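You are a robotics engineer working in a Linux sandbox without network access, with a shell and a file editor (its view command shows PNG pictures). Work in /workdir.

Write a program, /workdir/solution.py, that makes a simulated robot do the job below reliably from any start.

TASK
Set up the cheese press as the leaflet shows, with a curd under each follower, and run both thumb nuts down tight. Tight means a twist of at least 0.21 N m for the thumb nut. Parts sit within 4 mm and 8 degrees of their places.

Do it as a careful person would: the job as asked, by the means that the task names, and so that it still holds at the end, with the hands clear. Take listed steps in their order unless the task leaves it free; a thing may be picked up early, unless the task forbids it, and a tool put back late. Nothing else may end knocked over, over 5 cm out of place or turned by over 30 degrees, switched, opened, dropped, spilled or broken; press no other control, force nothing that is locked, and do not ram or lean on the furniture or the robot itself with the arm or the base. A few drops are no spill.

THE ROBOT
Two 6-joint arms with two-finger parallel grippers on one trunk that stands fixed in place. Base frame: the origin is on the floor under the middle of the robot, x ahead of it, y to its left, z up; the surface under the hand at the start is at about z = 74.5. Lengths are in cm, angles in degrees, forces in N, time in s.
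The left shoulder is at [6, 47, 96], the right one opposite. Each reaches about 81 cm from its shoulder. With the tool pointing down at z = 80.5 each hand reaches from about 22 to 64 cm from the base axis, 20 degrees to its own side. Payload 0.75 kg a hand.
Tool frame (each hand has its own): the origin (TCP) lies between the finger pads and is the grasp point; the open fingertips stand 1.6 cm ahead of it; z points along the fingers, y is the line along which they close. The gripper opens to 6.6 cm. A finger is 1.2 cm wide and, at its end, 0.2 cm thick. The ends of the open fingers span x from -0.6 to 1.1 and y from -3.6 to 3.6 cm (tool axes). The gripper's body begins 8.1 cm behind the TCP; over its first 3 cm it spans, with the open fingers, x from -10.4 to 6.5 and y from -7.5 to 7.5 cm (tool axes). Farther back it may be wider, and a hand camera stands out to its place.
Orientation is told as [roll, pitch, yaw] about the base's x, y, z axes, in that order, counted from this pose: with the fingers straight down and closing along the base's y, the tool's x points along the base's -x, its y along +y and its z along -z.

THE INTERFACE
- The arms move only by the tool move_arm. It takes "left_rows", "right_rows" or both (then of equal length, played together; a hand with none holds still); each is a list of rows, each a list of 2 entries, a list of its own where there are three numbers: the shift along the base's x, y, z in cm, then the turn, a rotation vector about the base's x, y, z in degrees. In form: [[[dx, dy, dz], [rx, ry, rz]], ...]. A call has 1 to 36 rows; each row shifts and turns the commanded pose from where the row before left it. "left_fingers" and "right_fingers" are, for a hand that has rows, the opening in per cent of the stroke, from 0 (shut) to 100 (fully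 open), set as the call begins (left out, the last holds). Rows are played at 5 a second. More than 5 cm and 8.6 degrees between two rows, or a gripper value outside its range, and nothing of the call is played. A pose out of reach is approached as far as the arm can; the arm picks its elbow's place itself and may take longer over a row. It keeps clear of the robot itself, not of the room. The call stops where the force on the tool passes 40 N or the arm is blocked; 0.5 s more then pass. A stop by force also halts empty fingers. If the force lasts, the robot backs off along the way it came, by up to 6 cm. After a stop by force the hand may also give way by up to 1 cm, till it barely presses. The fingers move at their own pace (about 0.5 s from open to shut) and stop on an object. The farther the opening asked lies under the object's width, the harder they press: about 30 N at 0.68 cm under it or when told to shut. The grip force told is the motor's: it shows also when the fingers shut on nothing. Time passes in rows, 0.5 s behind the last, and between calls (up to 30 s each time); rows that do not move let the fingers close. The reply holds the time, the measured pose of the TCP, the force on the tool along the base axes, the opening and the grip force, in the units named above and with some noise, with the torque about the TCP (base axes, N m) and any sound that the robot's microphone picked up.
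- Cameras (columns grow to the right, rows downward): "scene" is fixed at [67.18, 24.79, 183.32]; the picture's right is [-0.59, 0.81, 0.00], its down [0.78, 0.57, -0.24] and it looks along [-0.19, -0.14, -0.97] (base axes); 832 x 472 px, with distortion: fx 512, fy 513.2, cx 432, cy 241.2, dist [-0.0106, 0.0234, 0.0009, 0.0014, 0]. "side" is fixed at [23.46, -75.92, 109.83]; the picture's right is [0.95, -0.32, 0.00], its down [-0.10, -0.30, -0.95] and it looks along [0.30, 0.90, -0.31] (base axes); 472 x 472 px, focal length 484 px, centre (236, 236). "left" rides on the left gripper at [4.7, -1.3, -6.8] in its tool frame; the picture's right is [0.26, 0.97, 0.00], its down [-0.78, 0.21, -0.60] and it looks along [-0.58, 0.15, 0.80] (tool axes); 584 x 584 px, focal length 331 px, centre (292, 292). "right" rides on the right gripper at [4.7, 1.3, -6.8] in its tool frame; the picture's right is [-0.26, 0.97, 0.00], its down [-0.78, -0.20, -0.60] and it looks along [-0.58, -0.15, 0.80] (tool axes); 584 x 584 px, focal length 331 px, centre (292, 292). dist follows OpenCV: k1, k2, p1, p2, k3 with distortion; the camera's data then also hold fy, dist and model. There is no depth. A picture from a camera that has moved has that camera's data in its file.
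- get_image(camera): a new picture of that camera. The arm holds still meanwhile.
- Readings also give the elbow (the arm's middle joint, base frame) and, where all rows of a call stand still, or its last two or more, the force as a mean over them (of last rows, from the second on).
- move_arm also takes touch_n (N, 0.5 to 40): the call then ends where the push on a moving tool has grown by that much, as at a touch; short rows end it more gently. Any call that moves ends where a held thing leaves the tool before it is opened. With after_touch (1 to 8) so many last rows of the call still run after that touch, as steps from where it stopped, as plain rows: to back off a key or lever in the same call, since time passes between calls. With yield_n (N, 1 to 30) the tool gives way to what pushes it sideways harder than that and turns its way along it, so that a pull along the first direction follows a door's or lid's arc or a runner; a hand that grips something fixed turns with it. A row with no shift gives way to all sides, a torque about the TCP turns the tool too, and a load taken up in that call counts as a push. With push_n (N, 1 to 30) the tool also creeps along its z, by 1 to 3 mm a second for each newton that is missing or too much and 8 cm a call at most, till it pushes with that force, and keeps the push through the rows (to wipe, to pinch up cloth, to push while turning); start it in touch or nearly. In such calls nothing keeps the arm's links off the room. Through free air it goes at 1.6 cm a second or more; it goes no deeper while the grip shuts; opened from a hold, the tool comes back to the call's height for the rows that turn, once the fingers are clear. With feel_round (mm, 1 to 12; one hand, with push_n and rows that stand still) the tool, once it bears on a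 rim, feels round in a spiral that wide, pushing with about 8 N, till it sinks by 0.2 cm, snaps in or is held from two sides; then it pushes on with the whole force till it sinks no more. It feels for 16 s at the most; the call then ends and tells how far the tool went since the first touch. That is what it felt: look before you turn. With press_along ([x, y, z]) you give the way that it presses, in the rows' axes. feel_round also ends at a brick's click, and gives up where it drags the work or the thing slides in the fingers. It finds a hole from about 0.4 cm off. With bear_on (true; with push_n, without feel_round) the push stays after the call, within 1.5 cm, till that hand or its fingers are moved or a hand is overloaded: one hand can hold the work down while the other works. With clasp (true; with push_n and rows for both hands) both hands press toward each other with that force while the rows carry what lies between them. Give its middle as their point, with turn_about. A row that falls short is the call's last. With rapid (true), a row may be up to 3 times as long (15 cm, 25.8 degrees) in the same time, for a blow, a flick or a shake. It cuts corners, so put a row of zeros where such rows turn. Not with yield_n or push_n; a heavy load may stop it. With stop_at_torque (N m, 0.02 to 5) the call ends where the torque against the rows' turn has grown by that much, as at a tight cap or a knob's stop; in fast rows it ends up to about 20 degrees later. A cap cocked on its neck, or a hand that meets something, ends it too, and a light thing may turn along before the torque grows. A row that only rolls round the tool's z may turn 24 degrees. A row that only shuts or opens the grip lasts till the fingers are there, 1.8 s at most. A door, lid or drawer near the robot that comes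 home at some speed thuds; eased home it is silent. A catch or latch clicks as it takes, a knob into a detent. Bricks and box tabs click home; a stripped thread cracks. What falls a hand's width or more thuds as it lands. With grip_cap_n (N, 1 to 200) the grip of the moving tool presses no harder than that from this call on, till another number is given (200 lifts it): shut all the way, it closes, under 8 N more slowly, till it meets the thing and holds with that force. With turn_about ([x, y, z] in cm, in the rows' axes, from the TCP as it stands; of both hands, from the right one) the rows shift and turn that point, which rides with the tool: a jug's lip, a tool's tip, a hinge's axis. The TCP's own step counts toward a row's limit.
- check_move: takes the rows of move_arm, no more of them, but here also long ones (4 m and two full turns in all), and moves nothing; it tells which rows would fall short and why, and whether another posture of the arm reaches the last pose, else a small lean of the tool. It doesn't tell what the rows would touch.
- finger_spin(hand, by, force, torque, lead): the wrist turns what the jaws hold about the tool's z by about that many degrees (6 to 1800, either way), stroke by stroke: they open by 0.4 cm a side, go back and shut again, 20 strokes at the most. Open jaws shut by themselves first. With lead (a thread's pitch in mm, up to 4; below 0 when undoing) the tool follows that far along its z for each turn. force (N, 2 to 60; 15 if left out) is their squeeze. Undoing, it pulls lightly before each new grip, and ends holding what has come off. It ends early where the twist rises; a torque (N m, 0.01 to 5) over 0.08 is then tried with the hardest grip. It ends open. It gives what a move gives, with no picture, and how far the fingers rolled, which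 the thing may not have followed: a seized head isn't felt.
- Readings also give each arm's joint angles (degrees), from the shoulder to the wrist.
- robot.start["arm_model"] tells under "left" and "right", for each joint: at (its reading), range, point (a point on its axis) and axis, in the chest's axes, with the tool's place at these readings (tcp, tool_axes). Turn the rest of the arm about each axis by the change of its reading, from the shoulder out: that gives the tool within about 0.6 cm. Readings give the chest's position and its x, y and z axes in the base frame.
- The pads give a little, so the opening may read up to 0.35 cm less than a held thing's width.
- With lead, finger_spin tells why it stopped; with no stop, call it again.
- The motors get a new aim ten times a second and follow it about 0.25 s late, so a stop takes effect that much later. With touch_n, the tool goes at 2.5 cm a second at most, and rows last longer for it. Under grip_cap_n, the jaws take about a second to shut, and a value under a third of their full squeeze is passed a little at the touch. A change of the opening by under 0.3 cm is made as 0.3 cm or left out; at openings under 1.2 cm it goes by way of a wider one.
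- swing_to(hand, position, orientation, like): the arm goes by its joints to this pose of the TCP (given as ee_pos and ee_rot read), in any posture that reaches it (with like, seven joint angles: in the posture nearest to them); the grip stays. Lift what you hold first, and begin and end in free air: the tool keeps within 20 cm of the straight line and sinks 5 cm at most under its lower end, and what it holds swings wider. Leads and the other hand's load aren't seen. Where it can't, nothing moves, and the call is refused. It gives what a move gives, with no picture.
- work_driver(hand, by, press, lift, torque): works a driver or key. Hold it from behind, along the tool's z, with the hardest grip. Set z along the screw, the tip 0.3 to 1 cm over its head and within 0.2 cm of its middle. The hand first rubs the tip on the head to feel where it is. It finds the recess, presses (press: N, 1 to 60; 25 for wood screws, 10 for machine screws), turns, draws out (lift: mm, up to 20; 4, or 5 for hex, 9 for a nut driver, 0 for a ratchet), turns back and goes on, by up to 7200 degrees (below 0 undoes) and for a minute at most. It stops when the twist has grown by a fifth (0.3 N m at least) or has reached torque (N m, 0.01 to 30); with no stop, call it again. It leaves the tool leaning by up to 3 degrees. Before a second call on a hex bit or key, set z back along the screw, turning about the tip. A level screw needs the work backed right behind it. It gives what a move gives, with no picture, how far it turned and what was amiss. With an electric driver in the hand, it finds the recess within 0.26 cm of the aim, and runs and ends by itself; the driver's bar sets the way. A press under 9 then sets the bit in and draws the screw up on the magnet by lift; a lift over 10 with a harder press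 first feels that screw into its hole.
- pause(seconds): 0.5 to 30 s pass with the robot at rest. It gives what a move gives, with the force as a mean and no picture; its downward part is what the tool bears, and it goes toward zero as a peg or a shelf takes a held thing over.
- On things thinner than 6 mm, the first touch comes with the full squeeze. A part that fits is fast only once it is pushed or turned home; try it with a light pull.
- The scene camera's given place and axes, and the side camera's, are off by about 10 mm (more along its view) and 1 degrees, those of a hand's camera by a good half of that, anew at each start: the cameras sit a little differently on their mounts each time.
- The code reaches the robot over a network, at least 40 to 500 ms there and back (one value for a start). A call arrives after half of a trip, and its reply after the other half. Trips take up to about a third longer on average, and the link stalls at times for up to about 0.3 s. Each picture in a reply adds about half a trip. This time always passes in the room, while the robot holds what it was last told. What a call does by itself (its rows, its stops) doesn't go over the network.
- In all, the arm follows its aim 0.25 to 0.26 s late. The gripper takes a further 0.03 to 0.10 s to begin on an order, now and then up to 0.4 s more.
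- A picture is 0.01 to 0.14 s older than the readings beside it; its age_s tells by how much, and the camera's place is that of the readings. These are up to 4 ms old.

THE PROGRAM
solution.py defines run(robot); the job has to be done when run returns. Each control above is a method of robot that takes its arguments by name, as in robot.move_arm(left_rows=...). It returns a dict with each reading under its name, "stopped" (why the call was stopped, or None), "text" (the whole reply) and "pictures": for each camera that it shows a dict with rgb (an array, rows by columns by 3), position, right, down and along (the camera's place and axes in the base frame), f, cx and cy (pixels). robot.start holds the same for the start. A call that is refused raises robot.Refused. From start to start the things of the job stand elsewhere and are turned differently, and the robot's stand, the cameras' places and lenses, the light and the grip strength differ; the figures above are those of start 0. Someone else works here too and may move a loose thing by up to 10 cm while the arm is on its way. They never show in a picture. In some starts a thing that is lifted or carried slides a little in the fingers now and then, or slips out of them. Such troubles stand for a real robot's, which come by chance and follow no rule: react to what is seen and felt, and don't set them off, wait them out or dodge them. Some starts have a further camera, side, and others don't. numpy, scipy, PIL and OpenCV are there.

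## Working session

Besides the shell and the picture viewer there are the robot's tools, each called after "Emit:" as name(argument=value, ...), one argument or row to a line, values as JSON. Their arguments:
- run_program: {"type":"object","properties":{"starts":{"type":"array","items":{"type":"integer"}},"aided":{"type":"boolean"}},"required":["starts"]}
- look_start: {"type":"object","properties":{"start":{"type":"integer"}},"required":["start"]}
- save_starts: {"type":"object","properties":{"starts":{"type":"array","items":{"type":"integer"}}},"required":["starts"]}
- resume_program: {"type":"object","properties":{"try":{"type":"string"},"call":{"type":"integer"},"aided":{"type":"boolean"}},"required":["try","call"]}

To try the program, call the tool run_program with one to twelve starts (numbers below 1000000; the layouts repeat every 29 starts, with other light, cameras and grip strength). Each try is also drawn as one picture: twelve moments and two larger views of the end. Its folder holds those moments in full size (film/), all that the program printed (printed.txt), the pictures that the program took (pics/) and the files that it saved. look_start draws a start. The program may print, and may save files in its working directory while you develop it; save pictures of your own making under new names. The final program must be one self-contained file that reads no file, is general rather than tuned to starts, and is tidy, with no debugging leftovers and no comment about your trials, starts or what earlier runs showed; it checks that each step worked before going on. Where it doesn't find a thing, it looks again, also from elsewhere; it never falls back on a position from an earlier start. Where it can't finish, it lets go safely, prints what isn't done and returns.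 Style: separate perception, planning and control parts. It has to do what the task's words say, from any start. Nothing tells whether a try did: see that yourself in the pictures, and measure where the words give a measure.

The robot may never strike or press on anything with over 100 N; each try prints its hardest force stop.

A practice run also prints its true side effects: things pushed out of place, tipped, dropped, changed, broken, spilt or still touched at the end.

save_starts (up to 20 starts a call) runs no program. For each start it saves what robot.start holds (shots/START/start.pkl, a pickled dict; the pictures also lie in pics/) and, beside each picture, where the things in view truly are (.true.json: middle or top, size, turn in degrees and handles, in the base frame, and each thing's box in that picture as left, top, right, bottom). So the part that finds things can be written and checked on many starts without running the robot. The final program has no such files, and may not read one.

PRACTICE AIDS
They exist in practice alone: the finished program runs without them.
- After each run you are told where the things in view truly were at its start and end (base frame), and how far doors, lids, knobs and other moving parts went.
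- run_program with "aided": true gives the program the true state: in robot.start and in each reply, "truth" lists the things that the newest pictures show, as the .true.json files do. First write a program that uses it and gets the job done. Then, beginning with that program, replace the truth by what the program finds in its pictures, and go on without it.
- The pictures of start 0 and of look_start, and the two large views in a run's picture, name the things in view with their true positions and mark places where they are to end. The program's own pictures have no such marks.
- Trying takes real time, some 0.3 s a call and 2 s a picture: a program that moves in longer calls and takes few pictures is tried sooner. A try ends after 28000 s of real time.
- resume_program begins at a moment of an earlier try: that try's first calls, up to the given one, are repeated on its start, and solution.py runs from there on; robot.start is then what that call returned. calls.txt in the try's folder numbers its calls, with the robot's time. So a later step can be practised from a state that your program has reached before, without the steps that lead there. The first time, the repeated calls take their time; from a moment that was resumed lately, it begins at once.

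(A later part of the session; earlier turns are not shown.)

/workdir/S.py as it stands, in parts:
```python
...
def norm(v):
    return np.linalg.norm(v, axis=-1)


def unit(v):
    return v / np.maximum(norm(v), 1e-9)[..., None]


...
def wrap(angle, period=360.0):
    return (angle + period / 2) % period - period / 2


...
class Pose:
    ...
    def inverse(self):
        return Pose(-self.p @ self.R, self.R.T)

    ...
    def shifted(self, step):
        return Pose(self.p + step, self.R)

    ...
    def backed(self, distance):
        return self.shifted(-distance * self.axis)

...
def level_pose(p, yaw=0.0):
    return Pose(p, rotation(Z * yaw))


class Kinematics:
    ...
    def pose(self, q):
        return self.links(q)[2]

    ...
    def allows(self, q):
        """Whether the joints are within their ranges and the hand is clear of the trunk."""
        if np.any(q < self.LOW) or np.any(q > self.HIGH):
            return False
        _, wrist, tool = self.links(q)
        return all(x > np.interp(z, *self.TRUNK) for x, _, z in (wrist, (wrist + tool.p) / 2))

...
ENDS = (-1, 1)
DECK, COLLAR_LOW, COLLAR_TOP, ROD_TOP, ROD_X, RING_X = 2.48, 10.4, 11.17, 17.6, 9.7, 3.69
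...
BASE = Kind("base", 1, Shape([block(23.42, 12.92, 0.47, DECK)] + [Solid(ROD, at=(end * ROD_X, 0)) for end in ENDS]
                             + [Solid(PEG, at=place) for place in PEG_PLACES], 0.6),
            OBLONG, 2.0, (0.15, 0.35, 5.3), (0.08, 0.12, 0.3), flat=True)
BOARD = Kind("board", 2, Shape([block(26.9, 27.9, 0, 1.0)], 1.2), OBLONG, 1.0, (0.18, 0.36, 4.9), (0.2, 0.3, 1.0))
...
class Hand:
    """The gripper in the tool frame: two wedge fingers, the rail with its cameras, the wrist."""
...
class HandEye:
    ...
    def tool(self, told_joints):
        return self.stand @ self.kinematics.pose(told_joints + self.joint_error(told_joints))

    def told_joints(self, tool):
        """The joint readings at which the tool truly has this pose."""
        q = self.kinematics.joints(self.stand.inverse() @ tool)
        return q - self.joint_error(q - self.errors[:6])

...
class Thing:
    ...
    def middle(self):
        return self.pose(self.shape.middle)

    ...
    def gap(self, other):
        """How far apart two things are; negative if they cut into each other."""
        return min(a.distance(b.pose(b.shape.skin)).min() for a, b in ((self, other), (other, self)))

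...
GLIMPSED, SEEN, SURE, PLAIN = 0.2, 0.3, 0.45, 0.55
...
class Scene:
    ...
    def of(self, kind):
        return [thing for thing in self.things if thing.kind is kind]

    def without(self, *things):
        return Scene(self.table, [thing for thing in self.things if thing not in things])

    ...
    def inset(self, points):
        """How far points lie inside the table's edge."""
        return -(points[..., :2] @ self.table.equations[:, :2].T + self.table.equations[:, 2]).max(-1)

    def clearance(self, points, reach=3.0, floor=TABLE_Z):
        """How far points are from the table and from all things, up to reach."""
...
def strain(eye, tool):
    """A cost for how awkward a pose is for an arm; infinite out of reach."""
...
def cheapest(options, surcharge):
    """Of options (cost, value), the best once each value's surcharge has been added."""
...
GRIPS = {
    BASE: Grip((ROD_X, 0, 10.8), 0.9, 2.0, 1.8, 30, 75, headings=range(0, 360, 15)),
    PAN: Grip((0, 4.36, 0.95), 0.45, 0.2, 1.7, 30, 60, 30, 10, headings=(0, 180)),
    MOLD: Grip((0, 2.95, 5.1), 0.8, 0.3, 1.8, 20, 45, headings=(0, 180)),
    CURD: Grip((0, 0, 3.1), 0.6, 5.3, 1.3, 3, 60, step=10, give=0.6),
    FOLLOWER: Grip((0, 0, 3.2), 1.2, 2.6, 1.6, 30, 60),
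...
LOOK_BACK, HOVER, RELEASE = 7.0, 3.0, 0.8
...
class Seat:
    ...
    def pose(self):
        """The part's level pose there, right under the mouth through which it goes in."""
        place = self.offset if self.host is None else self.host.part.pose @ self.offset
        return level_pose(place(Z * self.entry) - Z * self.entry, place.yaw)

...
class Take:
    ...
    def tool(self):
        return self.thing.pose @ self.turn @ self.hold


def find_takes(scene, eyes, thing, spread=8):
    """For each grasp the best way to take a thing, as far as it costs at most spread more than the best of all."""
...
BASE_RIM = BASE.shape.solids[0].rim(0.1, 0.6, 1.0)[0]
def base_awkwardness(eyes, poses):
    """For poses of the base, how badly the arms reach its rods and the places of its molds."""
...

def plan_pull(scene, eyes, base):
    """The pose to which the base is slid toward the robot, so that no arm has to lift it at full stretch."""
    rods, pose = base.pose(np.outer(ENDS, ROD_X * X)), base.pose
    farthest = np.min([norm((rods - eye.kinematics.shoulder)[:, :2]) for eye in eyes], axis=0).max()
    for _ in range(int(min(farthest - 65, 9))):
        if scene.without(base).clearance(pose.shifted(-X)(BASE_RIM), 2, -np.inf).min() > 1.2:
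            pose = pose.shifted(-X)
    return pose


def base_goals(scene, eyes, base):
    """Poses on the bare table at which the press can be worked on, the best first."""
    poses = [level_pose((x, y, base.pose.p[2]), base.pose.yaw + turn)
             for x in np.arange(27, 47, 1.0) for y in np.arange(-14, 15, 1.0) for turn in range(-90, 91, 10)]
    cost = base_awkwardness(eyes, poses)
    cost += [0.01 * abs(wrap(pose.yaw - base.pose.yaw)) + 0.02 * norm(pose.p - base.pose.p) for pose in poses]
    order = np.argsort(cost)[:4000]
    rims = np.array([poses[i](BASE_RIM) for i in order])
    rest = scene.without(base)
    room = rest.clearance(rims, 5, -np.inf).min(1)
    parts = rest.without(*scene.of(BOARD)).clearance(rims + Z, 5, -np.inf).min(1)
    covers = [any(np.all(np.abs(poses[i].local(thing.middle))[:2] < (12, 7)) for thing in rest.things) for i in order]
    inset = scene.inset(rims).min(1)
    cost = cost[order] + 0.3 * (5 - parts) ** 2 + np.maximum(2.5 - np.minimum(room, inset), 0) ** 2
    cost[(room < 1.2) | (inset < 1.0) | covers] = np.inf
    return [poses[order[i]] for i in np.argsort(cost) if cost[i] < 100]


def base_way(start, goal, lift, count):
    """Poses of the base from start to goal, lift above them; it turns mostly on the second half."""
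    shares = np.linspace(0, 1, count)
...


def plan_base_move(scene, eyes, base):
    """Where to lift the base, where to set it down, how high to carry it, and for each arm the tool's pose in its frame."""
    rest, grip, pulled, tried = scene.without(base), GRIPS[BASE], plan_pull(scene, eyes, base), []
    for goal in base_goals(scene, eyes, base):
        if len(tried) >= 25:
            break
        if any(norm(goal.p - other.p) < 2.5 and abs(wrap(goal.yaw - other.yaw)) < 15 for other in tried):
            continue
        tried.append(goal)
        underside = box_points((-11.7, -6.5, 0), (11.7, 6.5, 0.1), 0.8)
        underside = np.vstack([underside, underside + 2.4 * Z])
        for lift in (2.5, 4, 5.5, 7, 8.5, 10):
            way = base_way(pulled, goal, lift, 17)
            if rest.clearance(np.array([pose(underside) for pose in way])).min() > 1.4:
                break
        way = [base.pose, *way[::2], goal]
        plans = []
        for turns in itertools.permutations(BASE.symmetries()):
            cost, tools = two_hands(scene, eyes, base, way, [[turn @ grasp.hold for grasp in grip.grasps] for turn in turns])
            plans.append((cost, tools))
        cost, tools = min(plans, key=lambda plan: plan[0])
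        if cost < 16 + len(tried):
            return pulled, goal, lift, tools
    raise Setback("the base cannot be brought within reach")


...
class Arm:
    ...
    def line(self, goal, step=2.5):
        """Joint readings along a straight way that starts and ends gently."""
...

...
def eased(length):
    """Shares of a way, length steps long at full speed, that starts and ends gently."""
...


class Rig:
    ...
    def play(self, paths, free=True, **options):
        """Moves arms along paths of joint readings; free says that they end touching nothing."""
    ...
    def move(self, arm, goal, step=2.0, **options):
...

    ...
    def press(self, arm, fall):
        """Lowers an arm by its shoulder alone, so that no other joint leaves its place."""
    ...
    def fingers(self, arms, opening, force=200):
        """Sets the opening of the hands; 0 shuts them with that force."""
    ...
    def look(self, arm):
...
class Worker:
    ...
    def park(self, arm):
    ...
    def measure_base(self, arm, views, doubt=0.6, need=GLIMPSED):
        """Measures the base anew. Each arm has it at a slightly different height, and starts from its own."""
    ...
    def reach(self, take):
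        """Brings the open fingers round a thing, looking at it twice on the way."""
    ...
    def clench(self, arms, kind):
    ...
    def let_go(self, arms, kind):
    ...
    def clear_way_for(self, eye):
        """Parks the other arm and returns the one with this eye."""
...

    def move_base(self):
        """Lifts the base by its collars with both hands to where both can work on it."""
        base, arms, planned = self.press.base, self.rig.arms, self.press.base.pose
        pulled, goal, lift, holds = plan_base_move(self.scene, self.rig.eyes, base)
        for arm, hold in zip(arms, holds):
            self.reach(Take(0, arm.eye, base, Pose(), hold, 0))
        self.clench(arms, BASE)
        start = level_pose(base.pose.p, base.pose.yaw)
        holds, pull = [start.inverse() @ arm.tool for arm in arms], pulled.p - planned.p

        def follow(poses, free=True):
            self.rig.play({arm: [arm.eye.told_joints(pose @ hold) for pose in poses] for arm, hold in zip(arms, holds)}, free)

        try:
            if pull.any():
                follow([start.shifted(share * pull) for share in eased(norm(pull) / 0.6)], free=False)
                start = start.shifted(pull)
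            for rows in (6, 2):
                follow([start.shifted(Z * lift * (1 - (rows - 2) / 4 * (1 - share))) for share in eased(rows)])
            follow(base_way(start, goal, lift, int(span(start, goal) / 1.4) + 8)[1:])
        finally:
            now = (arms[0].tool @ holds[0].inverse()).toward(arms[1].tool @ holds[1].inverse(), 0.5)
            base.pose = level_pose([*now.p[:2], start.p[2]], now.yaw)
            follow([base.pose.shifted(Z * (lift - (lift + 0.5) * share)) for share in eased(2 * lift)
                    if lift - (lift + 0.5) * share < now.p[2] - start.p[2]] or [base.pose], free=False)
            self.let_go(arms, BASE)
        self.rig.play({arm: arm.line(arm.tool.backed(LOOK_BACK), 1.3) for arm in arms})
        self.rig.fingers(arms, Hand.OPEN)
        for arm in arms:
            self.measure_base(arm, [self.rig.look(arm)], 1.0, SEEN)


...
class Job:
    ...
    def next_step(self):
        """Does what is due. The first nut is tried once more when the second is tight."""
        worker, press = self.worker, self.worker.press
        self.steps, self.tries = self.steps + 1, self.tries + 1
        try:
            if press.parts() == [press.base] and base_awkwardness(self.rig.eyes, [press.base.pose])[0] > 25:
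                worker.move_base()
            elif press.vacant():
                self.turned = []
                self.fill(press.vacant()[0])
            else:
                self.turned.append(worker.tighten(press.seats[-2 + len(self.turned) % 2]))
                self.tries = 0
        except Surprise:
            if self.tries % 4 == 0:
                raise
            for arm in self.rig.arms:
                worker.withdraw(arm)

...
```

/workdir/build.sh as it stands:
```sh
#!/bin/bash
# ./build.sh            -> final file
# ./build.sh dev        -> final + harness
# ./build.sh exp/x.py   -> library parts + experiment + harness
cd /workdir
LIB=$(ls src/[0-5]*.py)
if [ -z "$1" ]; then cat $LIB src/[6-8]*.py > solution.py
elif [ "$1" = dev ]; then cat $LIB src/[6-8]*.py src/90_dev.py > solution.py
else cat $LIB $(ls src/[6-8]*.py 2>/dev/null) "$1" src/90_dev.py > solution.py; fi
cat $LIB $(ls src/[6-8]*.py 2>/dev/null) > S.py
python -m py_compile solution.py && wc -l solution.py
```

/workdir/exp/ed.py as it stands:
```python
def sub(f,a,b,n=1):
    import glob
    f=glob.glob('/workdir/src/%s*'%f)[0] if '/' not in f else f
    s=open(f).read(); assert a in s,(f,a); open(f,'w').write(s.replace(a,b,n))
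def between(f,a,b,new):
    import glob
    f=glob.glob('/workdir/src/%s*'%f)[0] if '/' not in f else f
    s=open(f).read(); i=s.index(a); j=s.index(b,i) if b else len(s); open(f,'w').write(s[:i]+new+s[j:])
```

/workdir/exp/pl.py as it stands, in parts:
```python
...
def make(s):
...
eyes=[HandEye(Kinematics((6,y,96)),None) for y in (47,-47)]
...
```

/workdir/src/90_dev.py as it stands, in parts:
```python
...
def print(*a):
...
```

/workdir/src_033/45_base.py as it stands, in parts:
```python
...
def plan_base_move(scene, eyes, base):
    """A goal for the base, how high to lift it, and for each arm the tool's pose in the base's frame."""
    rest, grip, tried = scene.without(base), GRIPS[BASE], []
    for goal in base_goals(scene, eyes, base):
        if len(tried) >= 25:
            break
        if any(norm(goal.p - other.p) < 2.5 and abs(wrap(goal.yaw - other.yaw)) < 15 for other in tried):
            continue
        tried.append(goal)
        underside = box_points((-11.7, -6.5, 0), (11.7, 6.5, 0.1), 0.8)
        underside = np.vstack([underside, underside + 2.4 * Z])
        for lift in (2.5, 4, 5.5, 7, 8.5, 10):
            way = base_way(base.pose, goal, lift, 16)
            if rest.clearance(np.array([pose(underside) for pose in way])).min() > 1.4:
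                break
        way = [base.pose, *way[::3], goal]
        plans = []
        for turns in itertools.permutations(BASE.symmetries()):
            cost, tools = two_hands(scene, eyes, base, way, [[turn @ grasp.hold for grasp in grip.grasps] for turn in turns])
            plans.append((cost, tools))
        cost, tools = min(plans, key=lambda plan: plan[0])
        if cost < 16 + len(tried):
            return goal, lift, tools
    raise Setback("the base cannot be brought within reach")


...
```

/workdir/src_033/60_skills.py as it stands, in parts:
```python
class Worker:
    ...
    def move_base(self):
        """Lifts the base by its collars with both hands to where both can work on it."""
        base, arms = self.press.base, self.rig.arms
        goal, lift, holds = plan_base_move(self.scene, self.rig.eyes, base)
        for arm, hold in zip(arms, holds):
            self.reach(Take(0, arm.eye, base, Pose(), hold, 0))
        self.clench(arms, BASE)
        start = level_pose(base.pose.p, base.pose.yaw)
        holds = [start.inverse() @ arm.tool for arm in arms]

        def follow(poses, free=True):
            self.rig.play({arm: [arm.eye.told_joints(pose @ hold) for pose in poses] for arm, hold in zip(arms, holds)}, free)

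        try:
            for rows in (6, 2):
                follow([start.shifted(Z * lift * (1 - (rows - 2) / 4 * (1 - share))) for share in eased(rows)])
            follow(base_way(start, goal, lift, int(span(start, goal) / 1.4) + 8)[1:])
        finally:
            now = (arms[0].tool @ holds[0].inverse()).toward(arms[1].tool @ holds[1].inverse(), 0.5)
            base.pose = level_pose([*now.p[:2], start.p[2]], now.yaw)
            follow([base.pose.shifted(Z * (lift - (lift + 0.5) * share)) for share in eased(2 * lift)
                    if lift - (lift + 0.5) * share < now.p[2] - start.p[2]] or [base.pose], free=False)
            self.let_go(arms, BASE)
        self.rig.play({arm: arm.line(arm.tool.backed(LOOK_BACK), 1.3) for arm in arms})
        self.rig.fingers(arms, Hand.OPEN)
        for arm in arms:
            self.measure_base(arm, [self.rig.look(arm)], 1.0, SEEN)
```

```bash
cd /workdir; export OMP_NUM_THREADS=1; cat > exp/f3.py <<'E'
from pl import *
for s in range(29):
    sc=make(s); base=sc.of(BASE)[0]; t0=time.time()
    aw=base_awkwardness(eyes,[base.pose])[0]
    try: pulled,goal,lift,tools=plan_base_move(sc,eyes,base)
    except Setback as e: print(s,e); continue
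    way=[base.pose]+base_way(pulled,goal,lift,60)+[goal]
    Q=[np.array([e.told_joints(p@h) for p in way]) for e,h in zip(eyes,tools)]
    print(s,'aw %.0f'%aw,base.pose.p[:2].round(),'yaw %.0f'%wrap(base.pose.yaw,180),'pull %.0f'%norm(pulled.p-base.pose.p),'goal',goal.p[:2],'%.0f'%wrap(goal.yaw,180),'aw %.1f'%base_awkwardness(eyes,[goal])[0],'lift',lift,
      'lean',[round(180-h.tilt) for h in tools],'elbow0',[int(q[0,2]) for q in Q],'lift',[int(q[1,2]) for q in Q],'minq4',[int(q[:,4].min()) for q in Q],'step',[int(np.abs(np.diff(q[1:],axis=0)).max()) for q in Q],all(e.kinematics.allows(x) for e,q in zip(eyes,Q) for x in q),'t%.0f'%(time.time()-t0),flush=True)
E
python exp/f3.py
```

```text
0 aw 156 [44. 11.] yaw -79 pull 0 goal [30.  6.] -89 aw 6.3 lift 4 lean [0, 30] elbow0 [93, 51] lift [90, 47] minq4 [55, 32] step [6, 6] True t2
1 aw 140 [45.  5.] yaw -76 pull 0 goal [31.  3.] -86 aw 3.1 lift 2.5 lean [0, 15] elbow0 [77, 59] lift [75, 57] minq4 [58, 49] step [4, 3] True t2
2 aw 218 [52.  2.] yaw 8 pull 5 goal [36.  1.] 48 aw 7.3 lift 2.5 lean [45, 15] elbow0 [50, 50] lift [68, 61] minq4 [15, 42] step [5, 4] True t4
3 aw 218 [56.  5.] yaw 72 pull 0 goal [31.  5.] -88 aw 5.4 lift 2.5 lean [15, 30] elbow0 [46, 59] lift [43, 57] minq4 [42, 31] step [4, 3] True t1
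4 aw 211 [52.  6.] yaw -20 pull 5 goal [36.  5.] 20 aw 13.6 lift 2.5 lean [0, 45] elbow0 [66, 31] lift [76, 55] minq4 [68, 29] step [3, 2] True t5
5 aw 165 [49.  6.] yaw 87 pull 0 goal [31.  2.] 87 aw 2.5 lift 2.5 lean [0, 15] elbow0 [63, 51] lift [61, 49] minq4 [59, 42] step [3, 4] True t2
6 aw 196 [51. -5.] yaw -15 pull 2 goal [32.  0.] -85 aw 2.4 lift 2.5 lean [15, 30] elbow0 [50, 45] lift [54, 52] minq4 [61, 38] step [3, 3] True t1
7 aw 221 [53. -5.] yaw 38 pull 6 goal [35.  1.] 58 aw 4.9 lift 2.5 lean [45, 0] elbow0 [49, 63] lift [68, 77] minq4 [19, 63] step [7, 3] True t5
8 aw 203 [52. 11.] yaw -4 pull 1 goal [31.  3.] 86 aw 3.3 lift 2.5 lean [30, 30] elbow0 [42, 35] lift [45, 37] minq4 [33, 46] step [5, 3] True t2
9 aw 223 [54.  9.] yaw 2 pull 3 goal [31.  2.] -88 aw 2.5 lift 2.5 lean [30, 45] elbow0 [33, 70] lift [48, 76] minq4 [46, 16] step [3, 4] True t2
10 aw 220 [54. 14.] yaw 26 pull 0 goal [31.  5.] -84 aw 5.4 lift 2.5 lean [30, 45] elbow0 [65, 53] lift [63, 52] minq4 [34, 41] step [4, 2] True t1
11 aw 143 [44.  4.] yaw -55 pull 0 goal [32.  3.] -85 aw 3.7 lift 2.5 lean [0, 15] elbow0 [83, 47] lift [81, 44] minq4 [58, 49] step [4, 3] True t2
12 aw 155 [48.  5.] yaw 61 pull 0 goal [31.  0.] -89 aw 1.9 lift 2.5 lean [15, 15] elbow0 [61, 59] lift [59, 56] minq4 [66, 60] step [3, 3] True t2
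13 aw 147 [45.  7.] yaw 33 pull 0 goal [32.  0.] 83 aw 2.4 lift 2.5 lean [15, 15] elbow0 [58, 57] lift [56, 55] minq4 [45, 40] step [3, 4] True t2
14 aw 166 [44. 15.] yaw -18 pull 0 goal [34.  6.] 62 aw 10.3 lift 2.5 lean [15, 45] elbow0 [59, 54] lift [56, 52] minq4 [54, 26] step [3, 3] True t2
15 aw 149 [44. -3.] yaw -12 pull 0 goal [34. -5.] 88 aw 8.2 lift 5.5 lean [15, 30] elbow0 [72, 60] lift [68, 55] minq4 [56, 36] step [8, 7] True t3
16 aw 180 [49. 11.] yaw 81 pull 0 goal [30.  7.] -89 aw 8.2 lift 2.5 lean [0, 30] elbow0 [69, 55] lift [67, 53] minq4 [55, 34] step [4, 3] True t2
17 aw 252 [54.  1.] yaw -4 pull 9 goal [36.  3.] 46 aw 8.1 lift 2.5 lean [15, 75] elbow0 [55, 53] lift [76, 83] minq4 [53, 24] step [3, 2] True t3
18 aw 191 [53.  6.] yaw 87 pull 0 goal [32.  3.] -83 aw 3.6 lift 2.5 lean [15, 30] elbow0 [66, 59] lift [64, 57] minq4 [56, 34] step [3, 3] True t2
19 aw 161 [45. -0.] yaw 6 pull 2 goal [34.  1.] 66 aw 3.8 lift 2.5 lean [30, 0] elbow0 [41, 61] lift [48, 63] minq4 [33, 62] step [3, 3] True t3
20 aw 155 [45.  2.] yaw 10 pull 0 goal [34.  1.] 70 aw 3.9 lift 2.5 lean [30, 15] elbow0 [55, 65] lift [53, 63] minq4 [33, 65] step [3, 3] True t2
21 aw 157 [47.  7.] yaw 36 pull 0 goal [31.  0.] 86 aw 1.9 lift 2.5 lean [15, 15] elbow0 [57, 58] lift [55, 56] minq4 [50, 61] step [3, 3] True t2
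22 aw 221 [56.  0.] yaw -90 pull 0 goal [31.  0.] -90 aw 1.9 lift 4 lean [30, 30] elbow0 [68, 68] lift [65, 65] minq4 [27, 27] step [7, 7] True t1
23 aw 180 [50.  8.] yaw -87 pull 0 goal [31.  2.] -87 aw 2.4 lift 2.5 lean [0, 30] elbow0 [66, 58] lift [64, 56] minq4 [59, 37] step [4, 3] True t2
24 aw 164 [48.  4.] yaw 30 pull 0 goal [31.  0.] -90 aw 1.9 lift 2.5 lean [30, 15] elbow0 [67, 67] lift [66, 65] minq4 [39, 59] step [3, 3] True t1
25 the base cannot be brought within reach
26 aw 180 [48.  8.] yaw -50 pull 2 goal [31.  2.] -90 aw 2.5 lift 2.5 lean [0, 30] elbow0 [82, 38] lift [85, 46] minq4 [59, 28] step [4, 4] True t1
27 aw 207 [52.  9.] yaw -0 pull 2 goal [31.  4.] 90 aw 4.2 lift 2.5 lean [30, 30] elbow0 [35, 44] lift [45, 49] minq4 [33, 46] step [5, 3] True t2
28 aw 220 [52.  0.] yaw -1 pull 7 goal [36. -1.] 89 aw 5.7 lift 2.5 lean [15, 45] elbow0 [63, 35] lift [77, 64] minq4 [54, 16] step [3, 8] True t6
```

```bash
cd /workdir; export OMP_NUM_THREADS=1; cat > exp/f4.py <<'E'
from pl import *
import S
sc=make(25); base=sc.of(BASE)[0]
for t in sc.things: print(t.kind.name,t.middle.round(1),round(t.pose.yaw))
print(plan_pull(sc,eyes,base).p)
G=base_goals(sc,eyes,base); print(len(G)); print([(g.p[:2].tolist(),round(g.yaw)) for g in G[:8]])
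f=S.two_hands
def g(scene,eyes,base,way,choices):
    r=f(scene,eyes,base,way,choices); print('  ',way[-1].p[:2],round(way[-1].yaw),round(way[1].p[2]-way[0].p[2],1),round(r[0],1)); return r
S.two_hands=g
try: plan_base_move(sc,eyes,base)
except Setback as e: print(e)
E
python exp/f4.py | head -80
```

```text
base [55.2  8.4 83.3] 168
whey pan [61.4 34.5 76.3] -90
mold [56.6 47.2 78.5] 0
curd [ 55.5 -15.5  77.5] 0
follower [ 47.8 -11.4  77.7] 0
mold [48.3 39.  78.5] 0
curd [ 55.5 -24.5  77.5] 0
follower [ 36.  -18.4  76.7] 0
bar [ 63.8 -24.   77.1] -90
spring [65.2 23.7 77. ] 0
spring [37.5 25.2 76. ] 0
thumb nut [ 55.5 -33.   76.3] 0
thumb nut [ 42.3 -34.9  76.3] -19
board [ 53.5 -24.   75. ] -90
board [53.5 34.3 75. ] -90
leaflet [72.1  5.5 78.4] -90
bar's rests [ 53.5 -24.   75.4] -90
springs' pins [53.5 34.3 75.7] -90
[49.2  8.4 74.5]
442
[([31.0, 1.0], 88), ([31.0, 0.0], 88), ([31.0, 2.0], 88), ([32.0, 2.0], 98), ([32.0, 2.0], 88), ([31.0, 3.0], 88), ([30.0, 1.0], 88), ([31.0, -1.0], 88)]
   [31.  1.] 88 2.5 inf
   [31.  1.] 88 2.5 inf
   [33.  1.] -102 2.5 inf
   [33.  1.] -102 2.5 inf
   [33.  3.] 98 2.5 inf
   [33.  3.] 98 2.5 inf
   [33.  3.] 78 2.5 inf
   [33.  3.] 78 2.5 inf
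   [30.  4.] 88 2.5 inf
   [30.  4.] 88 2.5 inf
   [35.  1.] -122 2.5 inf
   [35.  1.] -122 2.5 inf
   [33. -1.] 78 4.0 inf
   [33. -1.] 78 4.0 inf
   [33.  4.] -102 2.5 inf
   [33.  4.] -102 2.5 inf
   [30. -2.] 88 4.0 inf
   [30. -2.] 88 4.0 inf
   [34.  2.] 118 2.5 inf
   [34.  2.] 118 2.5 inf
   [32.  6.] 88 2.5 inf
   [32.  6.] 88 2.5 inf
   [35.  4.] -122 2.5 inf
   [35.  4.] -122 2.5 inf
   [36.  3.] 88 2.5 inf
   [36.  3.] 88 2.5 inf
   [36.  4.] -102 2.5 inf
   [36.  4.] -102 2.5 inf
   [36.  4.] 108 2.5 inf
   [36.  4.] 108 2.5 inf
   [36.  2.] -142 2.5 inf
   [36.  2.] -142 2.5 inf
   [38.  3.] -122 2.5 inf
   [38.  3.] -122 2.5 inf
   [33.  6.] 108 2.5 inf
   [33.  6.] 108 2.5 inf
   [33.  7.] -102 2.5 inf
   [33.  7.] -102 2.5 inf
   [35.  6.] 78 2.5 inf
   [35.  6.] 78 2.5 inf
   [30.  8.] 88 2.5 inf
   [30.  8.] 88 2.5 inf
   [37. -1.] -132 2.5 inf
   [37. -1.] -132 2.5 inf
   [36.  5.] -142 2.5 inf
   [36.  5.] -142 2.5 inf
   [38.  5.] 78 2.5 inf
   [38.  5.] 78 2.5 inf
   [37.  6.] -122 2.5 inf
   [37.  6.] -122 2.5 inf
the base cannot be brought within reach
```

```bash
cd /workdir; export OMP_NUM_THREADS=1; PYTHONPATH=exp python - <<'E'
from ed import *
between('45','def plan_pull(scene, eyes, base):','def base_goals','''def plan_pull(scene, eyes, base):
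    """A take and a shift by which one hand slides the base nearer, if the two would have to lift it at full stretch."""
    def surcharge(take):
        there = [take.tool.shifted(pull).backed(back) for back in (0, LOOK_BACK)]
        crowding = scene.crowding([take.tool], GRIPS[BASE].opening) + scene.without(base).crowding(there, GRIPS[BASE].opening)
        return crowding + sum(strain(take.eye, tool) for tool in there)

    rods, shoulders, pull = base.pose(np.outer(ENDS, ROD_X * X)), [eye.kinematics.shoulder for eye in eyes], 0 * X
    stretch = min(norm((rods[::order] - shoulders)[:, :2]).max() for order in ENDS)
    for _ in range(int(min(1.5 * (stretch - 63), 11))):
        if scene.without(base).clearance(base.pose(BASE_RIM) + pull - X, 2, -np.inf).min() > 1.2:
            pull = pull - X
    takes = find_takes(scene, eyes, base) if stretch > 67 and norm(pull) > 2 else []
    return cheapest([(take.cost, take) for take in takes], surcharge)[1], pull


''')
sub('45','''    """Where to lift the base, where to set it down, how high to carry it, and for each arm the tool's pose in its frame."""
    rest, grip, pulled, tried = scene.without(base), GRIPS[BASE], plan_pull(scene, eyes, base), []
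''','''    """A goal for the base, how high to lift it, and for each arm the tool's pose in the base's frame."""
    rest, grip, tried = scene.without(base), GRIPS[BASE], []
''')
sub('45','base_way(pulled, goal, lift, 17)','base_way(base.pose, goal, lift, 17)')
sub('45','return pulled, goal, lift, tools','return goal, lift, tools')
sub('60','pulled, goal, lift, holds = plan_base_move','goal, lift, holds = plan_base_move')
sub('60','base, arms, planned = self.press.base, self.rig.arms, self.press.base.pose','base, arms = self.press.base, self.rig.arms')
sub('60','holds, pull = [start.inverse() @ arm.tool for arm in arms], pulled.p - planned.p','holds = [start.inverse() @ arm.tool for arm in arms]')
sub('60','''            if pull.any():
                follow([start.shifted(share * pull) for share in eased(norm(pull) / 0.6)], free=False)
                start = start.shifted(pull)
''','')
sub('60','''        self.rig.play({arm: arm.line(arm.tool.backed(LOOK_BACK), 1.3) for arm in arms})
        self.rig.fingers(arms, Hand.OPEN)
        for arm in arms:
            self.measure_base(arm, [self.rig.look(arm)], 1.0, SEEN)
''','''        self.leave_base(arms)

    def leave_base(self, arms):
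        """Backs hands away from the base, and sees where it now stands."""
        self.rig.play({arm: arm.line(arm.tool.backed(LOOK_BACK), 1.3) for arm in arms})
        self.rig.fingers(arms, Hand.OPEN)
        for arm in arms:
            self.measure_base(arm, [self.rig.look(arm)], 1.0, SEEN)
''')
sub('60','''    def move_base(self):''','''    def pull_base(self, take, pull):
        """Slides the base over the table by one collar."""
        arm, base = self.clear_way_for(take.eye), self.press.base
        self.reach(take)
        self.clench([arm], BASE)
        start = arm.tool
        try:
            self.rig.move(arm, start.shifted(pull), 0.7, free=False)
        finally:
            base.pose = base.pose.shifted((arm.tool.p - start.p) * (1, 1, 0))
            self.let_go([arm], BASE)
        self.leave_base([arm])
        self.park(arm)

    def move_base(self):''')
sub('70','''                worker.move_base()
''','''                take, pull = plan_pull(worker.scene, self.rig.eyes, press.base)
                worker.pull_base(take, pull) if take else worker.move_base()
''')
E
./build.sh dev; cat > exp/f3.py <<'E'
from pl import *
for s in map(int,sys.argv[1:]) if sys.argv[1:] else range(29):
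    sc=make(s); base=sc.of(BASE)[0]; t0=time.time(); pre=''
    p0=base.pose
    for _ in range(3):
        take,pull=plan_pull(sc,eyes,base)
        if take: pre+='PULL %s %.0f lean %.0f rod %.0f '%('LR'[eyes.index(take.eye)],norm(pull),180-take.tool.tilt,take.tool.p[0]); base.pose=base.pose.shifted(pull)
    try: goal,lift,tools=plan_base_move(sc,eyes,base)
    except Setback as e: print(s,pre,e); continue
    way=[base.pose]+base_way(base.pose,goal,lift,60)+[goal]
    Q=[np.array([e.told_joints(p@h) for p in way]) for e,h in zip(eyes,tools)]
    print(s,p0.p[:2].round(),'yaw %.0f'%wrap(base.pose.yaw,180),pre,'goal',goal.p[:2],'%.0f'%wrap(goal.yaw,180),'aw %.1f'%base_awkwardness(eyes,[goal])[0],'lift',lift,
      'lean',[round(180-h.tilt) for h in tools],'elbow',[int(q[1,2]) for q in Q],'minq4',[int(q[:,4].min()) for q in Q],'step',[int(np.abs(np.diff(q[1:],axis=0)).max()) for q in Q],all(e.kinematics.allows(x) for e,q in zip(eyes,Q) for x in q),'t%.0f'%(time.time()-t0),flush=True)
E
python exp/f3.py 2 4 6 7 8 9 10 14 17 19 25 26 27 28
```

```text
2428 solution.py
2 [52.  2.] yaw 8 PULL L 11 lean 15 rod 42  goal [31.  1.] 88 aw 2.0 lift 2.5 lean [15, 0] elbow [36, 58] minq4 [53, 62] step [3, 3] True t2
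4 [52.  6.] yaw -20 PULL L 11 lean 0 rod 43  goal [34.  5.] -80 aw 8.4 lift 2.5 lean [0, 30] elbow [88, 50] minq4 [58, 41] step [4, 3] True t3
6 [51. -5.] yaw -15 PULL R 6 lean 0 rod 41  goal [32.  0.] -85 aw 2.4 lift 2.5 lean [15, 30] elbow [55, 64] minq4 [70, 32] step [3, 4] True t3
7 [53. -5.] yaw 38 PULL R 11 lean 0 rod 46  goal [31.  0.] 88 aw 1.9 lift 2.5 lean [30, 0] elbow [53, 87] minq4 [25, 61] step [5, 3] True t2
8 [52. 11.] yaw -4 PULL L 8 lean 0 rod 42  goal [31.  3.] 86 aw 3.3 lift 2.5 lean [15, 30] elbow [55, 57] minq4 [56, 35] step [3, 4] True t3
9 [54.  9.] yaw 2 PULL L 8 lean 0 rod 44  goal [31.  2.] -88 aw 2.5 lift 2.5 lean [30, 30] elbow [64, 64] minq4 [33, 41] step [5, 3] True t2
10 [54. 14.] yaw 26 PULL L 8 lean 0 rod 45  goal [31.  5.] -84 aw 5.4 lift 2.5 lean [15, 30] elbow [57, 58] minq4 [39, 41] step [4, 3] True t2
14 [44. 15.] yaw -18 PULL L 11 lean 0 rod 35  goal [34.  6.] 62 aw 10.3 lift 2.5 lean [0, 30] elbow [71, 47] minq4 [62, 42] step [3, 3] True t3
17 [54.  1.] yaw -4 PULL L 11 lean 15 rod 44  goal [32.  4.] -84 aw 4.7 lift 4 lean [0, 30] elbow [61, 37] minq4 [58, 39] step [6, 4] True t2
19 [45. -0.] yaw 6 PULL R 6 lean 0 rod 35  goal [31.  2.] 86 aw 2.5 lift 2.5 lean [30, 15] elbow [45, 79] minq4 [25, 60] step [6, 3] True t3
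25 [55.  8.] yaw -12 PULL L 11 lean 0 rod 45  goal [33.  1.] 78 aw 3.2 lift 2.5 lean [30, 30] elbow [59, 60] minq4 [33, 37] step [5, 4] True t3
26 [48.  8.] yaw -50 PULL L 6 lean 0 rod 42  goal [31.  2.] -90 aw 2.5 lift 2.5 lean [0, 30] elbow [93, 61] minq4 [59, 28] step [4, 4] True t3
27 [52.  9.] yaw -0 PULL L 6 lean 0 rod 42  goal [31.  4.] 90 aw 4.2 lift 2.5 lean [30, 30] elbow [63, 60] minq4 [32, 43] step [5, 3] True t3
28 [52.  0.] yaw -1 PULL L 11 lean 15 rod 41  goal [34.  0.] -71 aw 3.6 lift 2.5 lean [0, 30] elbow [63, 52] minq4 [61, 33] step [3, 4] True t5
```

```bash
cd /workdir; export OMP_NUM_THREADS=1; PYTHONPATH=exp python - <<'E'
from ed import *
between('45','def plan_pull(scene, eyes, base):','def base_goals','''def plan_pull(scene, eyes, base):
    """A take and a shift by which one hand slides the base nearer, if the two would have to lift it at full stretch."""
    def stretch(shift):
        rods = base.pose(np.outer(ENDS, ROD_X * X)) + shift
        return min(norm((rods[::order] - [eye.kinematics.shoulder for eye in eyes])[:, :2]).max() for order in ENDS)

    def is_free(shift):
        rim = base.pose(BASE_RIM) + shift
        return scene.without(base).clearance(rim, 2, -np.inf).min() > 1.2 and scene.inset(rim).min() > 4

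    def surcharge(take):
        there = [take.tool.shifted(pull).backed(back) for back in (0, LOOK_BACK)]
        crowding = scene.crowding([take.tool], GRIPS[BASE].opening) + scene.without(base).crowding(there, GRIPS[BASE].opening)
        return crowding + sum(strain(take.eye, tool) for tool in there)

    pull = 0 * X
    while stretch(pull) > 62 and norm(pull) < 14:
        steps = [step for step in (-X, unit(Y - X), unit(-Y - X)) if is_free(pull + step) and stretch(pull + step) < stretch(pull) - 0.3]
        if not steps:
            break
        pull = pull + min(steps, key=lambda step: stretch(pull + step))
    worthwhile = stretch(0 * X) > max(68, stretch(pull) + 2) and all(is_free(share * pull) for share in (0.25, 0.5, 0.75))
    return cheapest([(take.cost, take) for take in find_takes(scene, eyes, base)] if worthwhile else [], surcharge)[1], pull


''')
E
./build.sh dev; sed -i "s/'PULL %s %.0f lean %.0f rod %.0f '%('LR'\[eyes.index(take.eye)\],norm(pull),/'PULL %s %s lean %.0f rod %.0f '%('LR'[eyes.index(take.eye)],pull[:2].round(),/" exp/f3.py; python exp/f3.py 2 4 6 7 8 9 10 14 17 19 25 26 27 28
cat > exp/f5.py <<'E'
from pl import *
rng=np.random.default_rng(int(sys.argv[1])); n=0
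while n<int(sys.argv[2]):
    s=int(rng.integers(29)); sc=make(s); base=sc.of(BASE)[0]
    mid=np.mean([b.pose.p for b in sc.of(BOARD)],axis=0)
    base.pose=level_pose([mid[0]+rng.uniform(-10,2),mid[1]+rng.uniform(-10,10),74.5],rng.uniform(-90,90))
    if min(base.gap(t) for t in sc.without(base).things)<1: continue
    n+=1; p0=base.pose; pre=''
    for _ in range(3):
        take,pull=plan_pull(sc,eyes,base)
        if take: pre+='PULL %s '%pull[:2].round(); base.pose=base.pose.shifted(pull)
    try: goal,lift,tools=plan_base_move(sc,eyes,base)
    except Setback as e: print(s,p0.p[:2].round(1),round(p0.yaw),pre,'FAIL'); continue
    el=[int(e.told_joints(base.pose@h)[2]) for e,h in zip(eyes,tools)]; aw=base_awkwardness(eyes,[goal])[0]
    if min(el)<38 or aw>12: print(s,p0.p[:2].round(1),round(p0.yaw),pre,el,'aw %.0f'%aw,flush=True)
print('done',n)
E
timeout 500 python exp/f5.py 1 70
```

```text
2437 solution.py
2 [52.  2.] yaw 8 PULL L [-6.  6.] lean 15 rod 43  goal [31.  1.] 88 aw 2.0 lift 2.5 lean [15, 15] elbow [44, 43] minq4 [59, 57] step [3, 3] True t2
4 [52.  6.] yaw -20 PULL L [-12.   0.] lean 0 rod 43  goal [31.  6.] 90 aw 7.1 lift 2.5 lean [0, 30] elbow [90, 23] minq4 [56, 29] step [4, 5] True t2
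6 [51. -5.] yaw -15  goal [32.  0.] -85 aw 2.4 lift 2.5 lean [15, 30] elbow [48, 43] minq4 [62, 39] step [3, 3] True t1
7 [53. -5.] yaw 38 PULL R [-11.   2.] lean 0 rod 46  goal [31.  0.] 88 aw 1.9 lift 2.5 lean [15, 0] elbow [44, 82] minq4 [51, 61] step [3, 3] True t3
8 [52. 11.] yaw -4 PULL L [-9. -4.] lean 0 rod 42  goal [31.  3.] 86 aw 3.3 lift 2.5 lean [15, 15] elbow [45, 47] minq4 [61, 58] step [3, 3] True t3
9 [54.  9.] yaw 2 PULL L [-10.  -1.] lean 0 rod 44  goal [31.  2.] -88 aw 2.5 lift 2.5 lean [15, 15] elbow [48, 47] minq4 [58, 55] step [3, 3] True t2
10 [54. 14.] yaw 26 PULL L [-8. -4.] lean 0 rod 45  goal [31.  5.] -84 aw 5.4 lift 2.5 lean [15, 15] elbow [52, 45] minq4 [43, 59] step [4, 3] True t2
14 [44. 15.] yaw -18 PULL L [-5. -4.] lean 0 rod 35  goal [34.  6.] 62 aw 10.3 lift 2.5 lean [15, 30] elbow [55, 54] minq4 [45, 43] step [3, 3] True t3
17 [54.  1.] yaw -4 PULL L [-12.   6.] lean 15 rod 44  goal [31.  5.] 86 aw 5.6 lift 2.5 lean [15, 15] elbow [46, 47] minq4 [60, 59] step [3, 3] True t3
19 [45. -0.] yaw 6  goal [34.  1.] 66 aw 3.8 lift 2.5 lean [30, 0] elbow [38, 59] minq4 [33, 62] step [3, 3] True t3
25 [55.  8.] yaw -12 PULL L [-14.  -1.] lean 0 rod 45  goal [33.  1.] 78 aw 3.2 lift 2.5 lean [15, 15] elbow [47, 45] minq4 [63, 56] step [3, 3] True t3
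26 [48.  8.] yaw -50  goal [31.  2.] -90 aw 2.5 lift 2.5 lean [0, 30] elbow [81, 34] minq4 [59, 28] step [4, 4] True t1
27 [52.  9.] yaw -0  goal [31.  4.] 90 aw 4.2 lift 2.5 lean [30, 30] elbow [32, 41] minq4 [34, 48] step [5, 3] True t2
28 [52.  0.] yaw -1 PULL L [-8.  7.] lean 15 rod 42  goal [31.  0.] 89 aw 1.9 lift 5.5 lean [15, 15] elbow [41, 43] minq4 [64, 58] step [8, 8] True t3
6 [46.8  1.9] 2  [32, 60] aw 3
22 [59.5  3.9] 0  FAIL
26 [48.9  9.1] -21 PULL [-10.  -3.]  [93, 33] aw 3
10 [46.9 18.9] -19 PULL [-8. -8.]  [104, 29] aw 8
12 [44.5  2.1] -8  [31, 65] aw 2
14 [55.4 14.5] -37 PULL [-3. -1.]  FAIL
3 [50.7  8. ] -12 PULL [-9. -1.]  [88, 37] aw 6
14 [43.5 13.7] -39 PULL [-5. -1.]  [110, 36] aw 8
28 [51.2 -5.4] 17 PULL [-11.  -1.]  [35, 97] aw 2
done 70
```

```bash
cd /workdir && ls && wc -l src/* && cat resume.txt; cat build.sh
```

```text
S.py
S028.py
__pycache__
build.sh
exp
mont.py
pics
plot.py
resume.txt
runs
shots
solution.py
src
src_028
src_033
start0
tr.py
v
   170 src/00_geometry.py
   274 src/10_shapes.py
   217 src/20_calibration.py
   148 src/25_fit.py
   274 src/30_search.py
   424 src/40_planning.py
   114 src/45_base.py
   191 src/50_control.py
   381 src/60_skills.py
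   130 src/70_job.py
   114 src/90_dev.py
  2437 total
028_start12
#!/bin/bash
# ./build.sh            -> final file
# ./build.sh dev        -> final + harness
# ./build.sh exp/x.py   -> library parts + experiment + harness
cd /workdir
LIB=$(ls src/[0-5]*.py)
if [ -z "$1" ]; then cat $LIB src/[6-8]*.py > solution.py
elif [ "$1" = dev ]; then cat $LIB src/[6-8]*.py src/90_dev.py > solution.py
else cat $LIB $(ls src/[6-8]*.py 2>/dev/null) "$1" src/90_dev.py > solution.py; fi
cat $LIB $(ls src/[6-8]*.py 2>/dev/null) > S.py
python -m py_compile solution.py && wc -l solution.py
```

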